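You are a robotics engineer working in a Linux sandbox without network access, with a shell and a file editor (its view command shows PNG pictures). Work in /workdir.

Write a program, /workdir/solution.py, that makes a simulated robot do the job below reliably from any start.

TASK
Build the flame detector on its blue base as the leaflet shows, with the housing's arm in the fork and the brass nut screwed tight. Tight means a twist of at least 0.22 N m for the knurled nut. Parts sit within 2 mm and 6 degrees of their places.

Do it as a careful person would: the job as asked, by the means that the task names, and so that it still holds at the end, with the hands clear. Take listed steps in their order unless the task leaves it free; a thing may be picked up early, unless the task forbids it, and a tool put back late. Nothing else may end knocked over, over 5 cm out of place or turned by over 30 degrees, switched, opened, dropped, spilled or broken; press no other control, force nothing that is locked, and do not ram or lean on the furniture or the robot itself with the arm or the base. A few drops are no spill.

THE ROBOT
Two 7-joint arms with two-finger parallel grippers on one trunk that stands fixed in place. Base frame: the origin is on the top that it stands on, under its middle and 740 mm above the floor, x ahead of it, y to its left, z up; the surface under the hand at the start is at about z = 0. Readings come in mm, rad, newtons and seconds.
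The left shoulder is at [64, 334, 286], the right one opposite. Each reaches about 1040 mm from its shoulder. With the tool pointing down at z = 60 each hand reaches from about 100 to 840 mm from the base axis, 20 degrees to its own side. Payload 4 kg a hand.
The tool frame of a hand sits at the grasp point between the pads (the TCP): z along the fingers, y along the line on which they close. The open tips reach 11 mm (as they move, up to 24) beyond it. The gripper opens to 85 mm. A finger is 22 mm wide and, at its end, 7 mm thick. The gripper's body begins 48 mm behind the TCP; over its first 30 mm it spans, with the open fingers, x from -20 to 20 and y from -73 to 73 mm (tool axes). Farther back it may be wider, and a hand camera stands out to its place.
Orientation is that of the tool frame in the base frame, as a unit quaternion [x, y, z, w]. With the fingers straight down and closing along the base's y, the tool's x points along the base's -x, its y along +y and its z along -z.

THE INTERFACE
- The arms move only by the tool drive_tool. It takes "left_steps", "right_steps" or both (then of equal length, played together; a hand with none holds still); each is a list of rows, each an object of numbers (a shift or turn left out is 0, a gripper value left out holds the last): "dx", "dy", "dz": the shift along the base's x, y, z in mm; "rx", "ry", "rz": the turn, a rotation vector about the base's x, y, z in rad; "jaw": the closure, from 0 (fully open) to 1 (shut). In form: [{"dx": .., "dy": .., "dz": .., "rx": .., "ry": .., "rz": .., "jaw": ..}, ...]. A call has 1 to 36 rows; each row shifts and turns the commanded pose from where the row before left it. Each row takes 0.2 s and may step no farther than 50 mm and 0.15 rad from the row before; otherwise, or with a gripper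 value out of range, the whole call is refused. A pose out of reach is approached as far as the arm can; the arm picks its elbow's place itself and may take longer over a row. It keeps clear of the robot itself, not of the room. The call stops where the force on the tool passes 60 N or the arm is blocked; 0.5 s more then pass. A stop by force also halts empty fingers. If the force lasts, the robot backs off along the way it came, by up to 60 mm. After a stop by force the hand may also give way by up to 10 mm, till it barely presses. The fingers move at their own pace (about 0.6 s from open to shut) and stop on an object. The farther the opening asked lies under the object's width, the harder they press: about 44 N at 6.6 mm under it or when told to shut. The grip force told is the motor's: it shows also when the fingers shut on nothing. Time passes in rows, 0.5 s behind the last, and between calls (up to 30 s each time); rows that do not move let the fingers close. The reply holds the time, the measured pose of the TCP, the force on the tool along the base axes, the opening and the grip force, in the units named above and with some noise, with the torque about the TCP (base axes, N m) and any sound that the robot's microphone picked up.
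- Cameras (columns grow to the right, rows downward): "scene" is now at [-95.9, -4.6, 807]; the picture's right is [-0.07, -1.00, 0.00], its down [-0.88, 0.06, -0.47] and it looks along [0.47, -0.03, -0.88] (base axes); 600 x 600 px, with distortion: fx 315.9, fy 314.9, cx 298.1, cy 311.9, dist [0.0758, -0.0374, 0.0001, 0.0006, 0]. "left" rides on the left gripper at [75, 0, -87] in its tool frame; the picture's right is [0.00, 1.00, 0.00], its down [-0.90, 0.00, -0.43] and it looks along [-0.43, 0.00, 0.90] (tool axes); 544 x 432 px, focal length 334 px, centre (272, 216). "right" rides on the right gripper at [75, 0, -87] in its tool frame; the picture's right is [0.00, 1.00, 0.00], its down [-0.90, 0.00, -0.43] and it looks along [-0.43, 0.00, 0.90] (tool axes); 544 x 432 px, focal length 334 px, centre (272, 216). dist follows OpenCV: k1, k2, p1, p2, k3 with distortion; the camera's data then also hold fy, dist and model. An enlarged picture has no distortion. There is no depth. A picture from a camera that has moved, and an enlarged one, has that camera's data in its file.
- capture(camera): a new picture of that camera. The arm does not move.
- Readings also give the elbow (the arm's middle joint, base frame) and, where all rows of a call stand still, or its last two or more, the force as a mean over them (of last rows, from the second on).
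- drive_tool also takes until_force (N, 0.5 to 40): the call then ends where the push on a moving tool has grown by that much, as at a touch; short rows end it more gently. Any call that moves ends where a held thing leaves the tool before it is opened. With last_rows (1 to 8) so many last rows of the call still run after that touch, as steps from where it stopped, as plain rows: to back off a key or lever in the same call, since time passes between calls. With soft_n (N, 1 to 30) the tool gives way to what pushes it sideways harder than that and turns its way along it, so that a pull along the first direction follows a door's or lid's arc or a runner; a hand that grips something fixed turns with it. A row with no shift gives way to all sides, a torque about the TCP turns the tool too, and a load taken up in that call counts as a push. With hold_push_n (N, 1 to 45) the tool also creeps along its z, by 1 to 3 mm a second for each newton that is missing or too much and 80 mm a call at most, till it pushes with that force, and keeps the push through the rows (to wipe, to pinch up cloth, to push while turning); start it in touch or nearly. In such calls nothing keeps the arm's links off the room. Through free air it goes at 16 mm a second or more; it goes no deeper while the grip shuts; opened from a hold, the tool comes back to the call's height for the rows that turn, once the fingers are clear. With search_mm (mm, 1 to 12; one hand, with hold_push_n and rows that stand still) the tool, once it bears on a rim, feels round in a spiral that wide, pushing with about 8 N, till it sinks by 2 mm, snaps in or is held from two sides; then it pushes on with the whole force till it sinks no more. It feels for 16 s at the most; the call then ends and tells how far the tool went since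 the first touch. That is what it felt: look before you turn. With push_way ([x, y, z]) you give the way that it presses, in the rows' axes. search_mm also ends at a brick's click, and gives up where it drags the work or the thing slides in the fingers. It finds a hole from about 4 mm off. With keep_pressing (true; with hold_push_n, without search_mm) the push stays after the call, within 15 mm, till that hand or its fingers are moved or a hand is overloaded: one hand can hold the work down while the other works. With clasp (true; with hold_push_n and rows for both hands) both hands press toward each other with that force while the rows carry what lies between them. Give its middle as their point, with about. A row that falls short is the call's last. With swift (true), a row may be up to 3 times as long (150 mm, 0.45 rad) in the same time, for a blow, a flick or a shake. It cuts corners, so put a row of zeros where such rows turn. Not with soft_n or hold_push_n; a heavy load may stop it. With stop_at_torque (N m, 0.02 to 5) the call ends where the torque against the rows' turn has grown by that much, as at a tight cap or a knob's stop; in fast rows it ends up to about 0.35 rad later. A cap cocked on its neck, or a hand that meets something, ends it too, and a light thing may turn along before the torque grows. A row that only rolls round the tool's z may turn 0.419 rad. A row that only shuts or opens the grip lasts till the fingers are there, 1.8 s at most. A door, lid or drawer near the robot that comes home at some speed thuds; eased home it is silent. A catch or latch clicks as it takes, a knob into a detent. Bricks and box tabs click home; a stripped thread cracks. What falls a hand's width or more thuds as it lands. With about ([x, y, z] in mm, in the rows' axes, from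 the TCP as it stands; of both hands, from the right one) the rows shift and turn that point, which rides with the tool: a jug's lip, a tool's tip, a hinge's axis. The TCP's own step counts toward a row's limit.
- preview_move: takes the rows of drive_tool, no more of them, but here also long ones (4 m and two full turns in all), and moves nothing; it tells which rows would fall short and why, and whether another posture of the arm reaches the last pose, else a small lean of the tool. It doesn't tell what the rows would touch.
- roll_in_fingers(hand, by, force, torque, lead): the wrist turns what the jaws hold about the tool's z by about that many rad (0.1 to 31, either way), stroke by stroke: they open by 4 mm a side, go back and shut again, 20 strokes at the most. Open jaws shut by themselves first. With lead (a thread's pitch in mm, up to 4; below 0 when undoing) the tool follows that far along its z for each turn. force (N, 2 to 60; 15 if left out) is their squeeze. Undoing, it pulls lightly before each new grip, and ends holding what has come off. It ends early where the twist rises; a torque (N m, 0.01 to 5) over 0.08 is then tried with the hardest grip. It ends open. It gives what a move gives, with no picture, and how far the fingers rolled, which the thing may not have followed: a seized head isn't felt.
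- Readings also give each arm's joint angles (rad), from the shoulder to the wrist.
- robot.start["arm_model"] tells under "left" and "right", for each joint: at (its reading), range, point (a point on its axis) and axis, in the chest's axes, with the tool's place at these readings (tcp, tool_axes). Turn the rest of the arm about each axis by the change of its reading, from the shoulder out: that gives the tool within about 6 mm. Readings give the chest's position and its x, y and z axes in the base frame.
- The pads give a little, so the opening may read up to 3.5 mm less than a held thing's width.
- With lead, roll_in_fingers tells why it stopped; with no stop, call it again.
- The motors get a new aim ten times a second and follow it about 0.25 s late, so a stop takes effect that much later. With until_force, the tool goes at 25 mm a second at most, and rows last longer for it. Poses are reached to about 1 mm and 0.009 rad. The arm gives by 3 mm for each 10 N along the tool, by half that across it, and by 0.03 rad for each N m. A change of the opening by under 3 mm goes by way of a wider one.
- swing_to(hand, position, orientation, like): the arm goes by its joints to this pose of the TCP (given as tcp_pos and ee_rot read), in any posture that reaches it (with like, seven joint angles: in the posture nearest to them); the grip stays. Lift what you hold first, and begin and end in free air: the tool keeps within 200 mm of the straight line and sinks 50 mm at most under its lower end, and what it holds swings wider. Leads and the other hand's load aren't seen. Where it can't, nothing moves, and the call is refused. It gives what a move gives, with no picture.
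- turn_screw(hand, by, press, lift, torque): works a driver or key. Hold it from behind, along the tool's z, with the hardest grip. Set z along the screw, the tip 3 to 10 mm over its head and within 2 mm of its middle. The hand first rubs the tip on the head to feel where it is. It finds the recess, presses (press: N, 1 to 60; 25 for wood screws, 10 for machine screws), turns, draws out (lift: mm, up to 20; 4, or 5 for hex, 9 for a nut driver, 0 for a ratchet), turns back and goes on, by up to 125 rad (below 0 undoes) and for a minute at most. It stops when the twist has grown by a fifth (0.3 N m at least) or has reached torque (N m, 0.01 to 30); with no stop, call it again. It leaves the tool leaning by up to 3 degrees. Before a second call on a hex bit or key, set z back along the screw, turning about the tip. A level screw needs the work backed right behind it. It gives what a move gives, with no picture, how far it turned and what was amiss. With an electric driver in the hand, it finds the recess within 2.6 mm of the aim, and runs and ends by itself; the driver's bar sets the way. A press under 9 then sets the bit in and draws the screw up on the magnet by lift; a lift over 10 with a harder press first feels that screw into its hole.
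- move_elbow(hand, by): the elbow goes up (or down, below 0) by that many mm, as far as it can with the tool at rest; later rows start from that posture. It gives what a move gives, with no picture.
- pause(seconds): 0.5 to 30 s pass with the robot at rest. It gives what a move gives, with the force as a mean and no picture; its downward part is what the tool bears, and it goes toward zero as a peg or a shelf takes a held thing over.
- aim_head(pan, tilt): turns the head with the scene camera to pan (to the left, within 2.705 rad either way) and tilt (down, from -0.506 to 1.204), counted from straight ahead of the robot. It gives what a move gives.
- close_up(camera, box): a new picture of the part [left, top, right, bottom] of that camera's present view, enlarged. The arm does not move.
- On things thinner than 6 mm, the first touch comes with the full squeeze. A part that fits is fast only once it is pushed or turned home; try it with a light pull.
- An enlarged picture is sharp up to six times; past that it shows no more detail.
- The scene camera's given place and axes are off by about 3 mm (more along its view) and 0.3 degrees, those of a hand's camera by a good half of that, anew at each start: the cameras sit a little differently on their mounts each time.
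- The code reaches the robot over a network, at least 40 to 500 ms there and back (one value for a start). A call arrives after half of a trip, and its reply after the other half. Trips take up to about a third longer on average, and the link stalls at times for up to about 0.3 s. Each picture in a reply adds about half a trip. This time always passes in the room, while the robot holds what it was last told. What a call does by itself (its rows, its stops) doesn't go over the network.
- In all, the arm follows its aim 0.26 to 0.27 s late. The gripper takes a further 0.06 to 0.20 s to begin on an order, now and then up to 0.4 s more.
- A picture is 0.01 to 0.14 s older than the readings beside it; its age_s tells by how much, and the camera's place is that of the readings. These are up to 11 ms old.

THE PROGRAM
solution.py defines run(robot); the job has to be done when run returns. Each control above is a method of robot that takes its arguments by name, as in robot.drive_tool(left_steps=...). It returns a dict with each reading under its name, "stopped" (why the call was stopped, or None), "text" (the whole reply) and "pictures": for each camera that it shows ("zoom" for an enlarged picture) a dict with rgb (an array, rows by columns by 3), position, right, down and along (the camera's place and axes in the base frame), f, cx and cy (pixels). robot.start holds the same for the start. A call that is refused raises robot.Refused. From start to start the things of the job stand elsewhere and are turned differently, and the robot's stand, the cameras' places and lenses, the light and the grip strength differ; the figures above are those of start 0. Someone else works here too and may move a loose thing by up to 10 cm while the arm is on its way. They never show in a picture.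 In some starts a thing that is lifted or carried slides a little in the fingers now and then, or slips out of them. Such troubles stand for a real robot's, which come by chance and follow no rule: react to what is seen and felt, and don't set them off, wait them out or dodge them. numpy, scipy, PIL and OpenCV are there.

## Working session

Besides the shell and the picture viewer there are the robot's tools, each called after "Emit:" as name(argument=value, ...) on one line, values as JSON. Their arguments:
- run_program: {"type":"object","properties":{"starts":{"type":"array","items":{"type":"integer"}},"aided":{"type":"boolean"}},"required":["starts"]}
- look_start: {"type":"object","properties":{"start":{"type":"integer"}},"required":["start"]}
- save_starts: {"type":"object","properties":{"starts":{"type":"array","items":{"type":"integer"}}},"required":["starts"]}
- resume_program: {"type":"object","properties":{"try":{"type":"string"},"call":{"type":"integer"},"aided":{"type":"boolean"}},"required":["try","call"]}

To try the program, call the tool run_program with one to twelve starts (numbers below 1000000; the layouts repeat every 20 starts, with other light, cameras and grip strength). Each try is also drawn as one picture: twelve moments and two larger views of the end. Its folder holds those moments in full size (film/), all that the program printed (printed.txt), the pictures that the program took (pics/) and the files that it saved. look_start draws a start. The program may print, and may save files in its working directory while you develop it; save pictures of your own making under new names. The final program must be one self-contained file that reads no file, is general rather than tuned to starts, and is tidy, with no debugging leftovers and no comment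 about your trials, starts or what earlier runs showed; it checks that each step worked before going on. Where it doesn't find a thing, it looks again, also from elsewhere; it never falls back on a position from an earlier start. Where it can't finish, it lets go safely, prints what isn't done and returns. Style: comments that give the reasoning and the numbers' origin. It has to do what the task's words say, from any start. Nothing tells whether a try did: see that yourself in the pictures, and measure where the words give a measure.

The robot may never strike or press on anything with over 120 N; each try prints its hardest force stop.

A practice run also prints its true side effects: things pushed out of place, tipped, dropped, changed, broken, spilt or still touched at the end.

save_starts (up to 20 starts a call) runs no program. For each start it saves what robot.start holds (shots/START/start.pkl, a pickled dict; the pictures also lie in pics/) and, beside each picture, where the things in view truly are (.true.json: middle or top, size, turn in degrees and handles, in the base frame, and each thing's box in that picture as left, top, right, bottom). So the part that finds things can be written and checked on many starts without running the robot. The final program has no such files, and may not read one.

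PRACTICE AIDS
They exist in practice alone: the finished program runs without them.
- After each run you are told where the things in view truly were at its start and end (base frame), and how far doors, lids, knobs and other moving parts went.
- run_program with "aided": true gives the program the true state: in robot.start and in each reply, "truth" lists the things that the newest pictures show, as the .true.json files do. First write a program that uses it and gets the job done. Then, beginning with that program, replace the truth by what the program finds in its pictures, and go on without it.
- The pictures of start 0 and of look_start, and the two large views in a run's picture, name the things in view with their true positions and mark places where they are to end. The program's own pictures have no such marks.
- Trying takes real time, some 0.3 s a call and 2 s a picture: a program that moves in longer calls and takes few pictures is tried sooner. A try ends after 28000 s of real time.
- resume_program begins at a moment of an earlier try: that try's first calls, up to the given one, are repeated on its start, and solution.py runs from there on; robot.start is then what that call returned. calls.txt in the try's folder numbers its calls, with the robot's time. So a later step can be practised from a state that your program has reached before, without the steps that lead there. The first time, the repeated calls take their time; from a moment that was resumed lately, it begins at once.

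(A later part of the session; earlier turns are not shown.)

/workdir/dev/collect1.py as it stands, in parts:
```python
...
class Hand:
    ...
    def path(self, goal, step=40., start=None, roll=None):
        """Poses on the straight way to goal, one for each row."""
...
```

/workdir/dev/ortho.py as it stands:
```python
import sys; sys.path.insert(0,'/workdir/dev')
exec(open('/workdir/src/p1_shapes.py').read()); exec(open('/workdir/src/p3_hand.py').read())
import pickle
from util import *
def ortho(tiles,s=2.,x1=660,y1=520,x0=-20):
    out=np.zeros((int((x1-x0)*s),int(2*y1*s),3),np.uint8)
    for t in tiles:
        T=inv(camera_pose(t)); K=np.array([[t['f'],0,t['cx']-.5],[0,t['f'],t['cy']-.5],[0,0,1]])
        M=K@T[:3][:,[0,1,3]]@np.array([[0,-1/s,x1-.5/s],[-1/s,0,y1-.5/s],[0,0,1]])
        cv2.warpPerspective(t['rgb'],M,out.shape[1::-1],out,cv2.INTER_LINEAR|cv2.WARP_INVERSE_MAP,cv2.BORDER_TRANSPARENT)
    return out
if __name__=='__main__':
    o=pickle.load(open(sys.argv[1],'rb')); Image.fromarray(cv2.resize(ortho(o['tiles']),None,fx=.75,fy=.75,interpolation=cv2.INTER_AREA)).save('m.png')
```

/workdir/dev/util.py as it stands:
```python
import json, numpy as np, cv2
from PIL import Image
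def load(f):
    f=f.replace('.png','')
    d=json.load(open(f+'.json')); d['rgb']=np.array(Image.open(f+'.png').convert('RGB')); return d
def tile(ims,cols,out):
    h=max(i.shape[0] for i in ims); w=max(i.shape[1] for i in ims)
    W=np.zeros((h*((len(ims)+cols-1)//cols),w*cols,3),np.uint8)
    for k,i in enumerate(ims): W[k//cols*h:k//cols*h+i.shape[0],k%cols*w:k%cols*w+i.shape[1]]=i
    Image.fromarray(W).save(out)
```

Emit:
run_program(starts=[30,31,32,33,34,35,36,37,58,39], aided=true)

```text
start 30: the program ran to its end; ended at 87 s after 57 calls; force stops 0; side effects: none; picture: runs/010_start30/film.png
truly, at the start (base frame, mm): detector base middle [204.0, 34.0, 33.0], turned -17.0 degrees; flame jet middle [243.0, -302.0, 18.0], turned -147.0 degrees; collector housing middle [397.0, 294.0, 25.0], turned -158.0 degrees; insulator ring middle [206.0, -90.0, 12.0], turned 22.0 degrees; collector tube middle [315.0, -152.0, 26.0], turned -109.0 degrees; insulator ring middle [310.0, -81.0, 10.0], turned 55.0 degrees; castle chimney middle [157.0, 180.0, 15.0], turned -175.0 degrees; knurled nut middle [240.0, 157.0, 12.0], turned -78.0 degrees; flame detector leaflet middle [494.0, -29.0, 133.0], turned -84.0 degrees; green wipes box middle [530.0, 435.0, 40.0], turned -82.0 degrees; detector small parts board middle [232.0, -145.0, 11.0], turned -78.0 degrees; purple glove carton middle [530.0, -335.0, 35.0], turned -96.0 degrees; detector metal parts board middle [260.0, 250.0, 4.0], turned -90.0 degrees
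truly, at the end (base frame, mm): detector base middle [204.0, 34.0, 33.0], turned -17.0 degrees; flame jet middle [243.0, -302.0, 18.0], turned -147.0 degrees; collector housing middle [397.0, 294.0, 25.0], turned -158.0 degrees; insulator ring middle [206.0, -90.0, 12.0], turned 22.0 degrees; collector tube middle [315.0, -152.0, 26.0], turned -109.0 degrees; insulator ring middle [310.0, -81.0, 10.0], turned 55.0 degrees; castle chimney middle [157.0, 180.0, 15.0], turned -175.0 degrees; knurled nut middle [240.0, 157.0, 12.0], turned -78.0 degrees; green wipes box middle [530.0, 435.0, 40.0], turned -82.0 degrees; purple glove carton middle [530.0, -335.0, 35.0], turned -96.0 degrees; detector metal parts board middle [260.0, 250.0, 4.0], turned -90.0 degrees; centrifuge stop key middle [401.0, 854.0, 166.0], slid to -0.0 (shut 0.0, open 2.0)
truly, parts that move: centrifuge stop key slides from 0 (shut) to 2 (open) mm: -0 at the start, -0 to -0 on the way, -0 at the end
BAD None right_joint angles: [-0.459, -0.075, 0.098, 1.759, 0.005, 1.456, 0.559]
right_elbow: [29.5, -321.2, 705.5]
left joints allow a turn about the tool's z of: [4.014, -2.793]
chest position: [-0.0, 0.0, 285.8]
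chest axes: [[1.0, 0.0, 0.0], [0.0, 1.0, 0.0], [0.0, 0.0, 1.0]]
head pan, tilt: [0.002, 1.148]
BAD None right_joint angles: [-0.457, -0.075, 0.098, 1.759, 0.005, 1.456, 0.559]
right_elbow: [29.5, -321.2, 705.5]
left joints allow a turn about the tool's z of: [3.665, -3.491]
chest position: [-0.0, 0.0, 285.8]
chest axes: [[1.0, 0.0, 0.0], [0.0, 1.0, 0.0], [0.0, 0.0, 1.0]]
head pan, tilt: [0.002, 1.148]

start 31: the program ran to its end; ended at 85 s after 58 calls; force stops 0; side effects: none; picture: runs/010_start31/film.png
truly, at the start (base frame, mm): detector base middle [232.0, -14.0, 33.0], turned 162.0 degrees; flame jet middle [179.0, -362.0, 18.0], turned -69.0 degrees; collector housing middle [178.0, 205.0, 33.0], turned -90.0 degrees; insulator ring middle [95.0, 84.0, 4.0], turned -152.0 degrees; collector tube middle [256.0, -205.0, 26.0], turned 158.0 degrees; insulator ring middle [324.0, -141.0, 4.0], turned 178.0 degrees; castle chimney middle [285.0, 253.0, 23.0], turned 100.0 degrees; knurled nut middle [286.0, 114.0, 12.0], turned 79.0 degrees; flame detector leaflet middle [465.0, 13.0, 133.0], turned -92.0 degrees; green wipes box middle [480.0, 385.0, 40.0], turned -82.0 degrees; detector small parts board middle [195.0, -201.0, 11.0], turned -98.0 degrees; detector metal parts board middle [210.0, 200.0, 4.0], turned -90.0 degrees; purple glove carton middle [480.0, -385.0, 35.0], turned -96.0 degrees
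truly, at the end (base frame, mm): detector base middle [232.0, -14.0, 33.0], turned 162.0 degrees; flame jet middle [179.0, -362.0, 18.0], turned -69.0 degrees; collector housing middle [178.0, 205.0, 33.0], turned -90.0 degrees; insulator ring middle [95.0, 84.0, 4.0], turned -152.0 degrees; collector tube middle [256.0, -205.0, 26.0], turned 158.0 degrees; insulator ring middle [324.0, -141.0, 4.0], turned 178.0 degrees; castle chimney middle [285.0, 253.0, 23.0], turned 100.0 degrees; knurled nut middle [286.0, 114.0, 12.0], turned 79.0 degrees; green wipes box middle [480.0, 385.0, 40.0], turned -82.0 degrees; centrifuge stop key middle [352.0, 804.0, 166.0], slid to -0.0 (shut 0.0, open 2.0); purple glove carton middle [480.0, -385.0, 35.0], turned -96.0 degrees
truly, parts that move: centrifuge stop key slides from 0 (shut) to 2 (open) mm: -0 at the start, -0 to -0 on the way, -0 at the end
BAD None 1
right_joint angles: [0.689, 0.354, -0.483, 1.988, 0.209, 0.85, -0.897]
right_elbow: [175.2, -243.2, 682.2]
right joints allow a turn about the tool's z of: [3.142, -5.061]
chest position: [0.2, 0.1, 285.8]
chest axes: [[1.0, 0.0, 0.0], [0.0, 1.0, 0.0], [0.0, 0.0, 1.0]]
head pan, tilt: [0.0, 1.152]
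BAD None .0
right_joint angles: [1.014, 0.986, -0.44, 1.004, 0.386, 1.227, -1.019]
right_elbow: [249.2, -36.7, 522.4]
right joints allow a turn about the tool's z of: [2.618, -4.363]
chest position: [0.2, 0.1, 285.8]
chest axes: [[1.0, 0.0, 0.0], [0.0, 1.0, 0.0], [0.0, 0.0, 1.0]]
head pan, tilt: [0.0, 1.152]
BAD None .0
right_joint angles: [-0.286, -0.072, 0.255, 1.747, 0.017, 1.47, 0.539]
right_elbow: [33.4, -329.1, 704.5]
right joints allow a turn about the tool's z of: [3.491, -2.443]
chest position: [0.2, 0.1, 285.8]
chest axes: [[1.0, 0.0, 0.0], [0.0, 1.0, 0.0], [0.0, 0.0, 1.0]]
head pan, tilt: [0.0, 1.152]

start 32: the program ran to its end; ended at 95 s after 57 calls; force stops 0; side effects: none; picture: runs/010_start32/film.png
truly, at the start (base frame, mm): detector base middle [366.0, 46.0, 33.0], turned 2.0 degrees; flame jet middle [325.0, -279.0, 18.0], turned 67.0 degrees; collector housing middle [278.0, 204.0, 33.0], turned -90.0 degrees; insulator ring middle [306.0, -112.0, 4.0], turned 16.0 degrees; collector tube middle [246.0, -203.0, 26.0], turned 37.0 degrees; insulator ring middle [270.0, -280.0, 9.0], turned -16.0 degrees; castle chimney middle [385.0, 177.0, 23.0], turned -151.0 degrees; knurled nut middle [404.0, 349.0, 8.0], turned 132.0 degrees; flame detector leaflet middle [569.0, 1.0, 133.0], turned -92.0 degrees; detector small parts board middle [310.0, -200.0, 11.0], turned -90.0 degrees; purple glove carton middle [580.0, -385.0, 35.0], turned -96.0 degrees; detector metal parts board middle [310.0, 200.0, 4.0], turned -90.0 degrees; green wipes box middle [580.0, 385.0, 40.0], turned -82.0 degrees
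truly, at the end (base frame, mm): detector base middle [366.0, 46.0, 33.0], turned 2.0 degrees; flame jet middle [325.0, -279.0, 18.0], turned 67.0 degrees; collector housing middle [278.0, 204.0, 33.0], turned -90.0 degrees; insulator ring middle [306.0, -112.0, 4.0], turned 16.0 degrees; collector tube middle [246.0, -203.0, 26.0], turned 37.0 degrees; insulator ring middle [270.0, -280.0, 9.0], turned -16.0 degrees; castle chimney middle [385.0, 177.0, 23.0], turned -151.0 degrees; knurled nut middle [404.0, 349.0, 8.0], turned 132.0 degrees; centrifuge stop key middle [452.0, 804.0, 166.0], slid to -0.0 (shut 0.0, open 2.0); green wipes box middle [580.0, 385.0, 40.0], turned -82.0 degrees; purple glove carton middle [580.0, -385.0, 35.0], turned -96.0 degrees; centrifuge start key middle [452.0, 844.0, 166.0], slid to -0.0 (shut 0.0, open 2.0); detector small parts board middle [310.0, -200.0, 11.0], turned -90.0 degrees
truly, parts that move: centrifuge stop key slides from 0 (shut) to 2 (open) mm: -0 at the start, -0 to -0 on the way, -0 at the end; centrifuge start key slides from 0 (shut) to 2 (open) mm: -0 at the start, -0 to -0 on the way, -0 at the end
BAD None right_joint angles: [-0.578, -0.068, -0.012, 1.752, -0.002, 1.459, 0.565]
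right_elbow: [34.3, -318.8, 708.3]
left joints allow a turn about the tool's z of: [2.967, -5.411]
chest position: [0.1, -0.0, 285.7]
chest axes: [[1.0, 0.0, 0.0], [0.0, 1.0, 0.0], [0.0, 0.0, 1.0]]
head pan, tilt: [0.0, 1.148]
BAD None right_joint angles: [0.126, 0.318, -0.084, 2.356, 0.065, 0.476, -1.435]
right_elbow: [190.7, -318.4, 686.9]
right joints allow a turn about the tool's z of: [3.316, -6.109]
chest position: [0.1, -0.0, 285.7]
chest axes: [[1.0, 0.0, 0.0], [0.0, 1.0, 0.0], [0.0, 0.0, 1.0]]
head pan, tilt: [0.0, 1.148]
BAD None 
right_joint angles: [0.634, 0.443, -0.122, 2.197, 0.113, 0.51, -2.011]
right_elbow: [210.1, -227.9, 670.1]
right joints allow a turn about the tool's z of: [2.443, -6.283]
chest position: [0.1, -0.0, 285.7]
chest axes: [[1.0, 0.0, 0.0], [0.0, 1.0, 0.0], [0.0, 0.0, 1.0]]
head pan, tilt: [0.0, 1.148]
BAD None right_joint angles: [-1.368, -0.077, -0.73, 1.751, -0.049, 1.447, 0.649]
right_elbow: [46.9, -293.3, 702.6]
right joints allow a turn about the tool's z of: [4.887, -2.443]
chest position: [0.1, -0.0, 285.7]
chest axes: [[1.0, 0.0, 0.0], [0.0, 1.0, 0.0], [0.0, 0.0, 1.0]]
head pan, tilt: [0.0, 1.148]

start 33: the program ran to its end; ended at 79 s after 57 calls; force stops 0; side effects: none; picture: runs/010_start33/film.png
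truly, at the start (base frame, mm): detector base middle [334.0, 33.0, 33.0], turned 94.0 degrees; flame jet middle [456.0, -269.0, 18.0], turned 110.0 degrees; collector housing middle [161.0, -49.0, 25.0], turned -49.0 degrees; insulator ring middle [346.0, -94.0, 4.0], turned 63.0 degrees; collector tube middle [247.0, -210.0, 26.0], turned -34.0 degrees; insulator ring middle [434.0, -63.0, 4.0], turned 59.0 degrees; castle chimney middle [428.0, 174.0, 15.0], turned -134.0 degrees; knurled nut middle [467.0, 278.0, 8.0], turned -143.0 degrees; detector metal parts board middle [310.0, 200.0, 4.0], turned -90.0 degrees; flame detector leaflet middle [576.0, -30.0, 133.0], turned -88.0 degrees; purple glove carton middle [580.0, -385.0, 35.0], turned -96.0 degrees; green wipes box middle [580.0, 385.0, 40.0], turned -82.0 degrees; detector small parts board middle [295.0, -223.0, 11.0], turned -99.0 degrees
truly, at the end (base frame, mm): detector base middle [334.0, 33.0, 33.0], turned 94.0 degrees; collector housing middle [161.0, -49.0, 25.0], turned -49.0 degrees; insulator ring middle [346.0, -94.0, 4.0], turned 63.0 degrees; collector tube middle [247.0, -210.0, 26.0], turned -34.0 degrees; insulator ring middle [434.0, -63.0, 4.0], turned 59.0 degrees; castle chimney middle [428.0, 174.0, 15.0], turned -134.0 degrees; knurled nut middle [467.0, 278.0, 8.0], turned -143.0 degrees; centrifuge stop key middle [451.0, 804.0, 166.0], slid to -0.0 (shut 0.0, open 2.0); green wipes box middle [580.0, 385.0, 40.0], turned -82.0 degrees; centrifuge start key middle [451.0, 844.0, 166.0], slid to -0.0 (shut 0.0, open 2.0); detector small parts board middle [295.0, -223.0, 11.0], turned -99.0 degrees; purple glove carton middle [580.0, -385.0, 35.0], turned -96.0 degrees
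truly, parts that move: centrifuge stop key slides from 0 (shut) to 2 (open) mm: -0 at the start, -0 to -0 on the way, -0 at the end; centrifuge start key slides from 0 (shut) to 2 (open) mm: -0 at the start, -0 to -0 on the way, -0 at the end
BAD None .0
right_joint angles: [-0.578, -0.072, -0.014, 1.758, 0.0, 1.454, 0.565]
right_elbow: [35.1, -319.3, 706.9]
left joints allow a turn about the tool's z of: [4.538, -3.665]
chest position: [0.0, -0.0, 285.7]
chest axes: [[1.0, 0.0, 0.0], [0.0, 1.0, 0.0], [0.0, 0.0, 1.0]]
head pan, tilt: [0.0, 1.152]
BAD None 
right_joint angles: [0.492, 0.646, -0.195, 1.761, 0.164, 0.752, -0.375]
right_elbow: [282.7, -216.7, 620.8]
right joints allow a turn about the tool's z of: [3.84, -4.189]
chest position: [0.0, -0.0, 285.7]
chest axes: [[1.0, 0.0, 0.0], [0.0, 1.0, 0.0], [0.0, 0.0, 1.0]]
head pan, tilt: [0.0, 1.152]

start 34: the program ran to its end; ended at 84 s after 57 calls; force stops 0; side effects: none; picture: runs/010_start34/film.png
truly, at the start (base frame, mm): detector base middle [355.0, -75.0, 33.0], turned -14.0 degrees; collector housing middle [278.0, 155.0, 33.0], turned -90.0 degrees; insulator ring middle [152.0, -123.0, 4.0], turned -33.0 degrees; collector tube middle [417.0, -305.0, 18.0], turned -153.0 degrees; insulator ring middle [201.0, -228.0, 4.0], turned 137.0 degrees; castle chimney middle [262.0, 56.0, 15.0], turned -33.0 degrees; knurled nut middle [415.0, 92.0, 11.0], turned -44.0 degrees; flame detector leaflet middle [562.0, -41.0, 133.0], turned -89.0 degrees; detector metal parts board middle [310.0, 150.0, 4.0], turned -90.0 degrees; purple glove carton middle [580.0, -435.0, 35.0], turned -96.0 degrees; detector small parts board middle [310.0, -250.0, 11.0], turned -90.0 degrees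; green wipes box middle [580.0, 335.0, 40.0], turned -82.0 degrees
truly, at the end (base frame, mm): detector base middle [355.0, -75.0, 33.0], turned -14.0 degrees; flame jet middle [256.0, -340.0, 18.0], turned -30.0 degrees; collector housing middle [278.0, 155.0, 33.0], turned -90.0 degrees; insulator ring middle [152.0, -123.0, 4.0], turned -33.0 degrees; collector tube middle [417.0, -305.0, 18.0], turned -153.0 degrees; insulator ring middle [201.0, -228.0, 4.0], turned 137.0 degrees; castle chimney middle [262.0, 56.0, 15.0], turned -33.0 degrees; knurled nut middle [415.0, 92.0, 11.0], turned -44.0 degrees; centrifuge stop key middle [451.0, 754.0, 166.0], slid to -0.0 (shut 0.0, open 2.0); centrifuge start key middle [451.0, 794.0, 166.0], slid to -0.0 (shut 0.0, open 2.0); detector small parts board middle [310.0, -250.0, 11.0], turned -90.0 degrees; purple glove carton middle [580.0, -435.0, 35.0], turned -96.0 degrees
truly, parts that move: centrifuge stop key slides from 0 (shut) to 2 (open) mm: -0 at the start, -0 to -0 on the way, -0 at the end; centrifuge start key slides from 0 (shut) to 2 (open) mm: -0 at the start, -0 to -0 on the way, -0 at the end
BAD None e: 0.1
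right_joint angles: [-0.56, -0.07, 0.0, 1.754, 0.003, 1.459, 0.56]
right_elbow: [33.0, -320.6, 706.8]
left joints allow a turn about the tool's z of: [2.443, -3.491]
chest position: [-0.0, -0.1, 285.8]
chest axes: [[1.0, 0.0, 0.0], [0.0, 1.0, 0.0], [0.0, 0.0, 1.0]]
head pan, tilt: [0.0, 1.15]

start 35: the program ran to its end; ended at 92 s after 75 calls; force stops 0; side effects: none; picture: runs/010_start35/film.png
truly, at the start (base frame, mm): detector base middle [303.0, -72.0, 33.0], turned 102.0 degrees; collector housing middle [351.0, 225.0, 25.0], turned -175.0 degrees; insulator ring middle [197.0, -217.0, 12.0], turned -79.0 degrees; collector tube middle [382.0, -192.0, 9.0], turned -51.0 degrees; insulator ring middle [428.0, -328.0, 4.0], turned -57.0 degrees; castle chimney middle [338.0, 43.0, 15.0], turned -89.0 degrees; knurled nut middle [344.0, 119.0, 16.0], turned 152.0 degrees; flame detector leaflet middle [523.0, 16.0, 133.0], turned -91.0 degrees; purple glove carton middle [530.0, -435.0, 35.0], turned -96.0 degrees; green wipes box middle [530.0, 335.0, 40.0], turned -82.0 degrees; detector metal parts board middle [260.0, 150.0, 4.0], turned -90.0 degrees; detector small parts board middle [254.0, -249.0, 11.0], turned -90.0 degrees
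truly, at the end (base frame, mm): detector base middle [303.0, -72.0, 33.0], turned 102.0 degrees; flame jet middle [128.0, -233.0, 18.0], turned -40.0 degrees; collector housing middle [351.0, 225.0, 25.0], turned -175.0 degrees; insulator ring middle [197.0, -217.0, 12.0], turned -79.0 degrees; collector tube middle [382.0, -192.0, 9.0], turned -51.0 degrees; insulator ring middle [428.0, -328.0, 4.0], turned -57.0 degrees; castle chimney middle [338.0, 43.0, 15.0], turned -89.0 degrees; knurled nut middle [344.0, 119.0, 16.0], turned 152.0 degrees; centrifuge stop key middle [401.0, 754.0, 166.0], slid to -0.0 (shut 0.0, open 2.0); centrifuge start key middle [401.0, 794.0, 166.0], slid to -0.0 (shut 0.0, open 2.0); purple glove carton middle [530.0, -435.0, 35.0], turned -96.0 degrees; green wipes box middle [530.0, 335.0, 40.0], turned -82.0 degrees; detector small parts board middle [254.0, -249.0, 11.0], turned -90.0 degrees; centrifuge lid middle [548.0, 850.0, 328.0], turned to -0.0 degrees (shut 0.0, open 98.0)
truly, parts that move: centrifuge stop key slides from 0 (shut) to 2 (open) mm: -0 at the start, -0 to -0 on the way, -0 at the end; centrifuge start key slides from 0 (shut) to 2 (open) mm: -0 at the start, -0 to -0 on the way, -0 at the end; centrifuge lid turns from 0 (shut) to 98 (open) degrees: -0 at the start, -0 to -0 on the way, -0 at the end
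BAD None  0.1
right_joint angles: [-0.56, -0.068, 0.0, 1.756, 0.003, 1.457, 0.564]
right_elbow: [32.6, -318.2, 707.1]
left joints allow a turn about the tool's z of: [5.061, -2.269]
chest position: [-0.1, -0.1, 285.8]
chest axes: [[1.0, 0.0, 0.0], [0.0, 1.0, 0.0], [0.0, 0.0, 1.0]]
head pan, tilt: [0.0, 1.15]
BAD None ight_joint angles: [-0.876, -0.061, -0.276, 1.742, -0.023, 1.452, 0.595]
right_elbow: [35.8, -311.2, 706.4]
right joints allow a turn about the tool's z of: [3.665, -2.443]
chest position: [-0.1, -0.1, 285.8]
chest axes: [[1.0, 0.0, 0.0], [0.0, 1.0, 0.0], [0.0, 0.0, 1.0]]
head pan, tilt: [0.0, 1.15]

start 36: the program ran to its end; ended at 88 s after 57 calls; force stops 0; side effects: none; picture: runs/010_start36/film.png
truly, at the start (base frame, mm): detector base middle [154.0, 89.0, 33.0], turned 14.0 degrees; collector housing middle [376.0, 347.0, 25.0], turned 8.0 degrees; insulator ring middle [297.0, 125.0, 4.0], turned 98.0 degrees; collector tube middle [229.0, -188.0, 18.0], turned -131.0 degrees; insulator ring middle [331.0, 7.0, 4.0], turned 52.0 degrees; castle chimney middle [309.0, 267.0, 18.0], turned 11.0 degrees; knurled nut middle [295.0, 63.0, 8.0], turned -85.0 degrees; flame detector leaflet middle [475.0, 41.0, 133.0], turned -90.0 degrees; green wipes box middle [480.0, 485.0, 40.0], turned -82.0 degrees; centrifuge stop key middle [351.0, 904.0, 166.0], slid to -0.0 (shut 0.0, open 2.0); centrifuge start key middle [351.0, 944.0, 166.0], slid to -0.0 (shut 0.0, open 2.0); centrifuge lid middle [498.0, 1000.0, 328.0], turned to -0.0 degrees (shut 0.0, open 98.0); detector small parts board middle [185.0, -81.0, 11.0], turned -91.0 degrees; centrifuge middle [475.0, 1000.0, 220.0], turned -90.0 degrees; optics bench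 fourth top drawer middle [464.0, 889.0, -17.0], slid to 0.0 (shut 0.0, open 270.0); detector metal parts board middle [210.0, 300.0, 4.0], turned -90.0 degrees
truly, at the end (base frame, mm): detector base middle [154.0, 89.0, 33.0], turned 14.0 degrees; flame jet middle [239.0, -258.0, 18.0], turned -12.0 degrees; collector housing middle [376.0, 347.0, 25.0], turned 8.0 degrees; insulator ring middle [297.0, 125.0, 4.0], turned 98.0 degrees; collector tube middle [229.0, -188.0, 18.0], turned -131.0 degrees; insulator ring middle [331.0, 7.0, 4.0], turned 52.0 degrees; castle chimney middle [309.0, 267.0, 18.0], turned 11.0 degrees; knurled nut middle [295.0, 63.0, 8.0], turned -85.0 degrees; green wipes box middle [480.0, 485.0, 40.0], turned -82.0 degrees; detector metal parts board middle [210.0, 300.0, 4.0], turned -90.0 degrees; purple glove carton middle [480.0, -285.0, 35.0], turned -96.0 degrees
truly, parts that move: centrifuge stop key slides from 0 (shut) to 2 (open) mm: -0 at the start, -0 to -0 on the way, -0 at the end; centrifuge start key slides from 0 (shut) to 2 (open) mm: -0 at the start, -0 to -0 on the way, -0 at the end; centrifuge lid turns from 0 (shut) to 98 (open) degrees: -0 at the start, -0 to -0 on the way, -0 at the end; optics bench fourth top drawer slides from 0 (shut) to 270 (open) mm: 0 at the start, 0 to 0 on the way, 0 at the end
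BAD None right_joint angles: [-0.504, -0.073, 0.059, 1.758, -0.002, 1.456, 0.56]
right_elbow: [32.8, -322.5, 706.8]
left joints allow a turn about the tool's z of: [2.269, -5.236]
chest position: [0.0, -0.0, 285.7]
chest axes: [[1.0, 0.0, 0.0], [0.0, 1.0, 0.0], [0.0, 0.0, 1.0]]
head pan, tilt: [0.002, 1.152]
BAD None right_joint angles: [-0.504, -0.073, 0.059, 1.758, -0.002, 1.456, 0.56]
right_elbow: [32.8, -322.5, 706.8]
left joints allow a turn about the tool's z of: [4.887, -2.269]
chest position: [0.0, -0.0, 285.7]
chest axes: [[1.0, 0.0, 0.0], [0.0, 1.0, 0.0], [0.0, 0.0, 1.0]]
head pan, tilt: [0.002, 1.152]
BAD None 
right_joint angles: [-0.504, -0.072, 0.059, 1.758, -0.002, 1.456, 0.56]
right_elbow: [32.8, -322.5, 706.8]
left joints allow a turn about the tool's z of: [3.84, -3.491]
chest position: [0.0, -0.0, 285.7]
chest axes: [[1.0, 0.0, 0.0], [0.0, 1.0, 0.0], [0.0, 0.0, 1.0]]
head pan, tilt: [0.002, 1.152]
BAD None ight_joint angles: [0.958, 0.517, -0.559, 1.759, 0.321, 0.962, -2.028]
right_elbow: [181.1, -163.2, 653.6]
right joints allow a turn about the tool's z of: [1.92, -5.934]
chest position: [0.0, -0.0, 285.7]
chest axes: [[1.0, 0.0, 0.0], [0.0, 1.0, 0.0], [0.0, 0.0, 1.0]]
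head pan, tilt: [0.002, 1.152]

start 37: the program ran to its end; ended at 101 s after 58 calls; force stops 0; side effects: none; picture: runs/010_start37/film.png
truly, at the start (base frame, mm): detector base middle [351.0, -37.0, 33.0], turned 7.0 degrees; collector housing middle [278.0, 204.0, 33.0], turned -90.0 degrees; insulator ring middle [299.0, 64.0, 4.0], turned 52.0 degrees; collector tube middle [406.0, -268.0, 18.0], turned 72.0 degrees; insulator ring middle [184.0, -83.0, 4.0], turned -15.0 degrees; castle chimney middle [227.0, 119.0, 19.0], turned -163.0 degrees; knurled nut middle [431.0, 273.0, 8.0], turned 15.0 degrees; flame detector leaflet middle [545.0, -63.0, 133.0], turned -89.0 degrees; purple glove carton middle [580.0, -385.0, 35.0], turned -96.0 degrees; detector small parts board middle [291.0, -205.0, 11.0], turned -101.0 degrees; detector metal parts board middle [310.0, 200.0, 4.0], turned -90.0 degrees; green wipes box middle [580.0, 385.0, 40.0], turned -82.0 degrees
truly, at the end (base frame, mm): detector base middle [351.0, -37.0, 33.0], turned 7.0 degrees; flame jet middle [268.0, -329.0, 18.0], turned -145.0 degrees; collector housing middle [278.0, 204.0, 33.0], turned -90.0 degrees; insulator ring middle [299.0, 64.0, 4.0], turned 52.0 degrees; collector tube middle [406.0, -268.0, 18.0], turned 72.0 degrees; insulator ring middle [184.0, -83.0, 4.0], turned -15.0 degrees; castle chimney middle [227.0, 119.0, 19.0], turned -163.0 degrees; knurled nut middle [431.0, 273.0, 8.0], turned 15.0 degrees; centrifuge stop key middle [452.0, 804.0, 166.0], slid to -0.0 (shut 0.0, open 2.0); green wipes box middle [580.0, 385.0, 40.0], turned -82.0 degrees; purple glove carton middle [580.0, -385.0, 35.0], turned -96.0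 degrees; centrifuge start key middle [452.0, 844.0, 166.0], slid to -0.0 (shut 0.0, open 2.0); detector small parts board middle [291.0, -205.0, 11.0], turned -101.0 degrees
truly, parts that move: centrifuge stop key slides from 0 (shut) to 2 (open) mm: -0 at the start, -0 to -0 on the way, -0 at the end; centrifuge start key slides from 0 (shut) to 2 (open) mm: -0 at the start, -0 to -0 on the way, -0 at the end
BAD None 
right_joint angles: [0.332, 0.648, -1.115, 2.356, 0.97, 0.719, 0.562]
right_elbow: [298.0, -256.1, 626.6]
right joints allow a turn about the tool's z of: [5.76, -2.967]
chest position: [0.1, 0.0, 285.6]
chest axes: [[1.0, 0.0, 0.0], [0.0, 1.0, 0.0], [0.0, 0.0, 1.0]]
head pan, tilt: [-0.002, 1.148]

start 58: the program ran to its end; ended at 180 s after 279 calls; force stops 0; side effects: none; picture: runs/010_start58/film.png
truly, at the start (base frame, mm): detector base middle [237.0, 32.0, 33.0], turned -154.0 degrees; flame jet middle [375.0, -252.0, 18.0], turned -37.0 degrees; collector housing middle [74.0, 77.0, 25.0], turned -92.0 degrees; insulator ring middle [121.0, -121.0, 10.0], turned 142.0 degrees; collector tube middle [133.0, -160.0, 26.0], turned 95.0 degrees; insulator ring middle [156.0, -283.0, 4.0], turned -90.0 degrees; castle chimney middle [303.0, 276.0, 20.0], turned 172.0 degrees; knurled nut middle [316.0, 386.0, 8.0], turned -164.0 degrees; green wipes box middle [480.0, 435.0, 40.0], turned -82.0 degrees; flame detector leaflet middle [458.0, 48.0, 133.0], turned -92.0 degrees; detector small parts board middle [210.0, -150.0, 11.0], turned -90.0 degrees; purple glove carton middle [480.0, -335.0, 35.0], turned -96.0 degrees; detector metal parts board middle [210.0, 250.0, 4.0], turned -90.0 degrees
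truly, at the end (base frame, mm): detector base middle [237.0, 32.0, 33.0], turned -154.0 degrees; flame jet middle [375.0, -252.0, 18.0], turned -37.0 degrees; collector housing middle [74.0, 77.0, 25.0], turned -92.0 degrees; insulator ring middle [121.0, -121.0, 10.0], turned 142.0 degrees; collector tube middle [133.0, -160.0, 26.0], turned 95.0 degrees; insulator ring middle [156.0, -283.0, 4.0], turned -90.0 degrees; castle chimney middle [303.0, 276.0, 20.0], turned 172.0 degrees; knurled nut middle [316.0, 386.0, 8.0], turned -164.0 degrees; green wipes box middle [480.0, 435.0, 40.0], turned -82.0 degrees; purple glove carton middle [480.0, -335.0, 35.0], turned -96.0 degrees; centrifuge stop key middle [351.0, 854.0, 166.0], slid to -0.0 (shut 0.0, open 2.0); detector metal parts board middle [210.0, 250.0, 4.0], turned -90.0 degrees
truly, parts that move: centrifuge stop key slides from 0 (shut) to 2 (open) mm: -0 at the start, -0 to -0 on the way, -0 at the end
BAD None .0
right_joint angles: [-0.51, -0.073, 0.051, 1.759, 0.002, 1.456, 0.56]
right_elbow: [31.2, -320.8, 705.0]
left joints allow a turn about the tool's z of: [5.061, -4.538]
chest position: [0.2, -0.1, 285.9]
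chest axes: [[1.0, 0.0, 0.0], [0.0, 1.0, 0.0], [0.0, 0.0, 1.0]]
head pan, tilt: [0.002, 1.15]
BAD None .1
right_joint angles: [-0.51, -0.073, 0.051, 1.759, 0.002, 1.456, 0.56]
right_elbow: [31.2, -320.8, 705.0]
left joints allow a turn about the tool's z of: [5.585, -4.014]
chest position: [0.2, -0.1, 285.9]
chest axes: [[1.0, 0.0, 0.0], [0.0, 1.0, 0.0], [0.0, 0.0, 1.0]]
head pan, tilt: [0.002, 1.15]
BAD None .0
right_joint angles: [-0.51, -0.073, 0.051, 1.758, 0.002, 1.456, 0.56]
right_elbow: [31.2, -320.8, 705.0]
left joints allow a turn about the tool's z of: [4.712, -2.967]
chest position: [0.2, -0.1, 285.9]
chest axes: [[1.0, 0.0, 0.0], [0.0, 1.0, 0.0], [0.0, 0.0, 1.0]]
head pan, tilt: [0.002, 1.15]
BAD None .1
right_joint angles: [-0.51, -0.073, 0.051, 1.759, 0.002, 1.456, 0.56]
right_elbow: [31.2, -320.8, 705.0]
left joints allow a turn about the tool's z of: [0.175, -1.745]
chest position: [0.2, -0.1, 285.9]
chest axes: [[1.0, 0.0, 0.0], [0.0, 1.0, 0.0], [0.0, 0.0, 1.0]]
head pan, tilt: [0.002, 1.15]
BAD None _joint angles: [-0.508, -0.073, 0.051, 1.759, 0.002, 1.456, 0.56]
right_elbow: [31.2, -320.8, 705.0]
left joints allow a turn about the tool's z of: [3.665, -3.491]
chest position: [0.2, -0.1, 285.9]
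chest axes: [[1.0, 0.0001, 0.0], [-0.0001, 1.0, 0.0], [0.0, 0.0, 1.0]]
head pan, tilt: [0.002, 1.15]
BAD None right_joint angles: [0.419, 0.606, -1.031, 1.883, 0.621, 1.012, 1.028]
right_elbow: [279.0, -240.3, 634.4]
right joints allow a turn about the tool's z of: [5.411, -2.618]
chest position: [0.2, -0.1, 285.9]
chest axes: [[1.0, 0.0, 0.0], [0.0, 1.0, 0.0], [0.0, 0.0, 1.0]]
head pan, tilt: [0.002, 1.15]

start 39: the program ran to its end; ended at 91 s after 57 calls; force stops 0; side effects: none; picture: runs/010_start39/film.png
truly, at the start (base frame, mm): detector base middle [252.0, 99.0, 33.0], turned -96.0 degrees; flame jet middle [315.0, -208.0, 6.0], turned 95.0 degrees; collector housing middle [429.0, 359.0, 23.0], turned -42.0 degrees; insulator ring middle [263.0, -216.0, 4.0], turned 175.0 degrees; collector tube middle [428.0, 38.0, 18.0], turned 38.0 degrees; insulator ring middle [302.0, -6.0, 4.0], turned -87.0 degrees; castle chimney middle [190.0, 216.0, 15.0], turned 132.0 degrees; knurled nut middle [420.0, 210.0, 8.0], turned -12.0 degrees; green wipes box middle [580.0, 485.0, 40.0], turned -82.0 degrees; flame detector leaflet middle [573.0, 82.0, 133.0], turned -87.0 degrees; detector small parts board middle [310.0, -100.0, 11.0], turned -90.0 degrees; detector metal parts board middle [310.0, 300.0, 4.0], turned -90.0 degrees
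truly, at the end (base frame, mm): detector base middle [252.0, 99.0, 33.0], turned -96.0 degrees; flame jet middle [315.0, -208.0, 6.0], turned 95.0 degrees; collector housing middle [429.0, 359.0, 23.0], turned -42.0 degrees; insulator ring middle [263.0, -216.0, 4.0], turned 175.0 degrees; collector tube middle [428.0, 38.0, 18.0], turned 38.0 degrees; insulator ring middle [302.0, -6.0, 4.0], turned -87.0 degrees; castle chimney middle [190.0, 216.0, 15.0], turned 132.0 degrees; knurled nut middle [420.0, 210.0, 8.0], turned -12.0 degrees; detector metal parts board middle [310.0, 300.0, 4.0], turned -90.0 degrees; green wipes box middle [580.0, 485.0, 40.0], turned -82.0 degrees
```

```bash
cd /workdir
python3 - <<'EOF'
import sys,glob; sys.path.insert(0,'dev')
from ortho import *
fs=sorted(glob.glob('runs/009*/over.pkl')+glob.glob('runs/010*/over.pkl'))
ims=[]
for f in fs:
    o=pickle.load(open(f,'rb'))
    for l in o['looks']:
        if 'base' not in l['name']: ims.append(cv2.resize(l['pic']['rgb'],(136,108),interpolation=cv2.INTER_AREA))
print(len(ims)); tile(ims,14,'m.png')
EOF
```

```text
140
```

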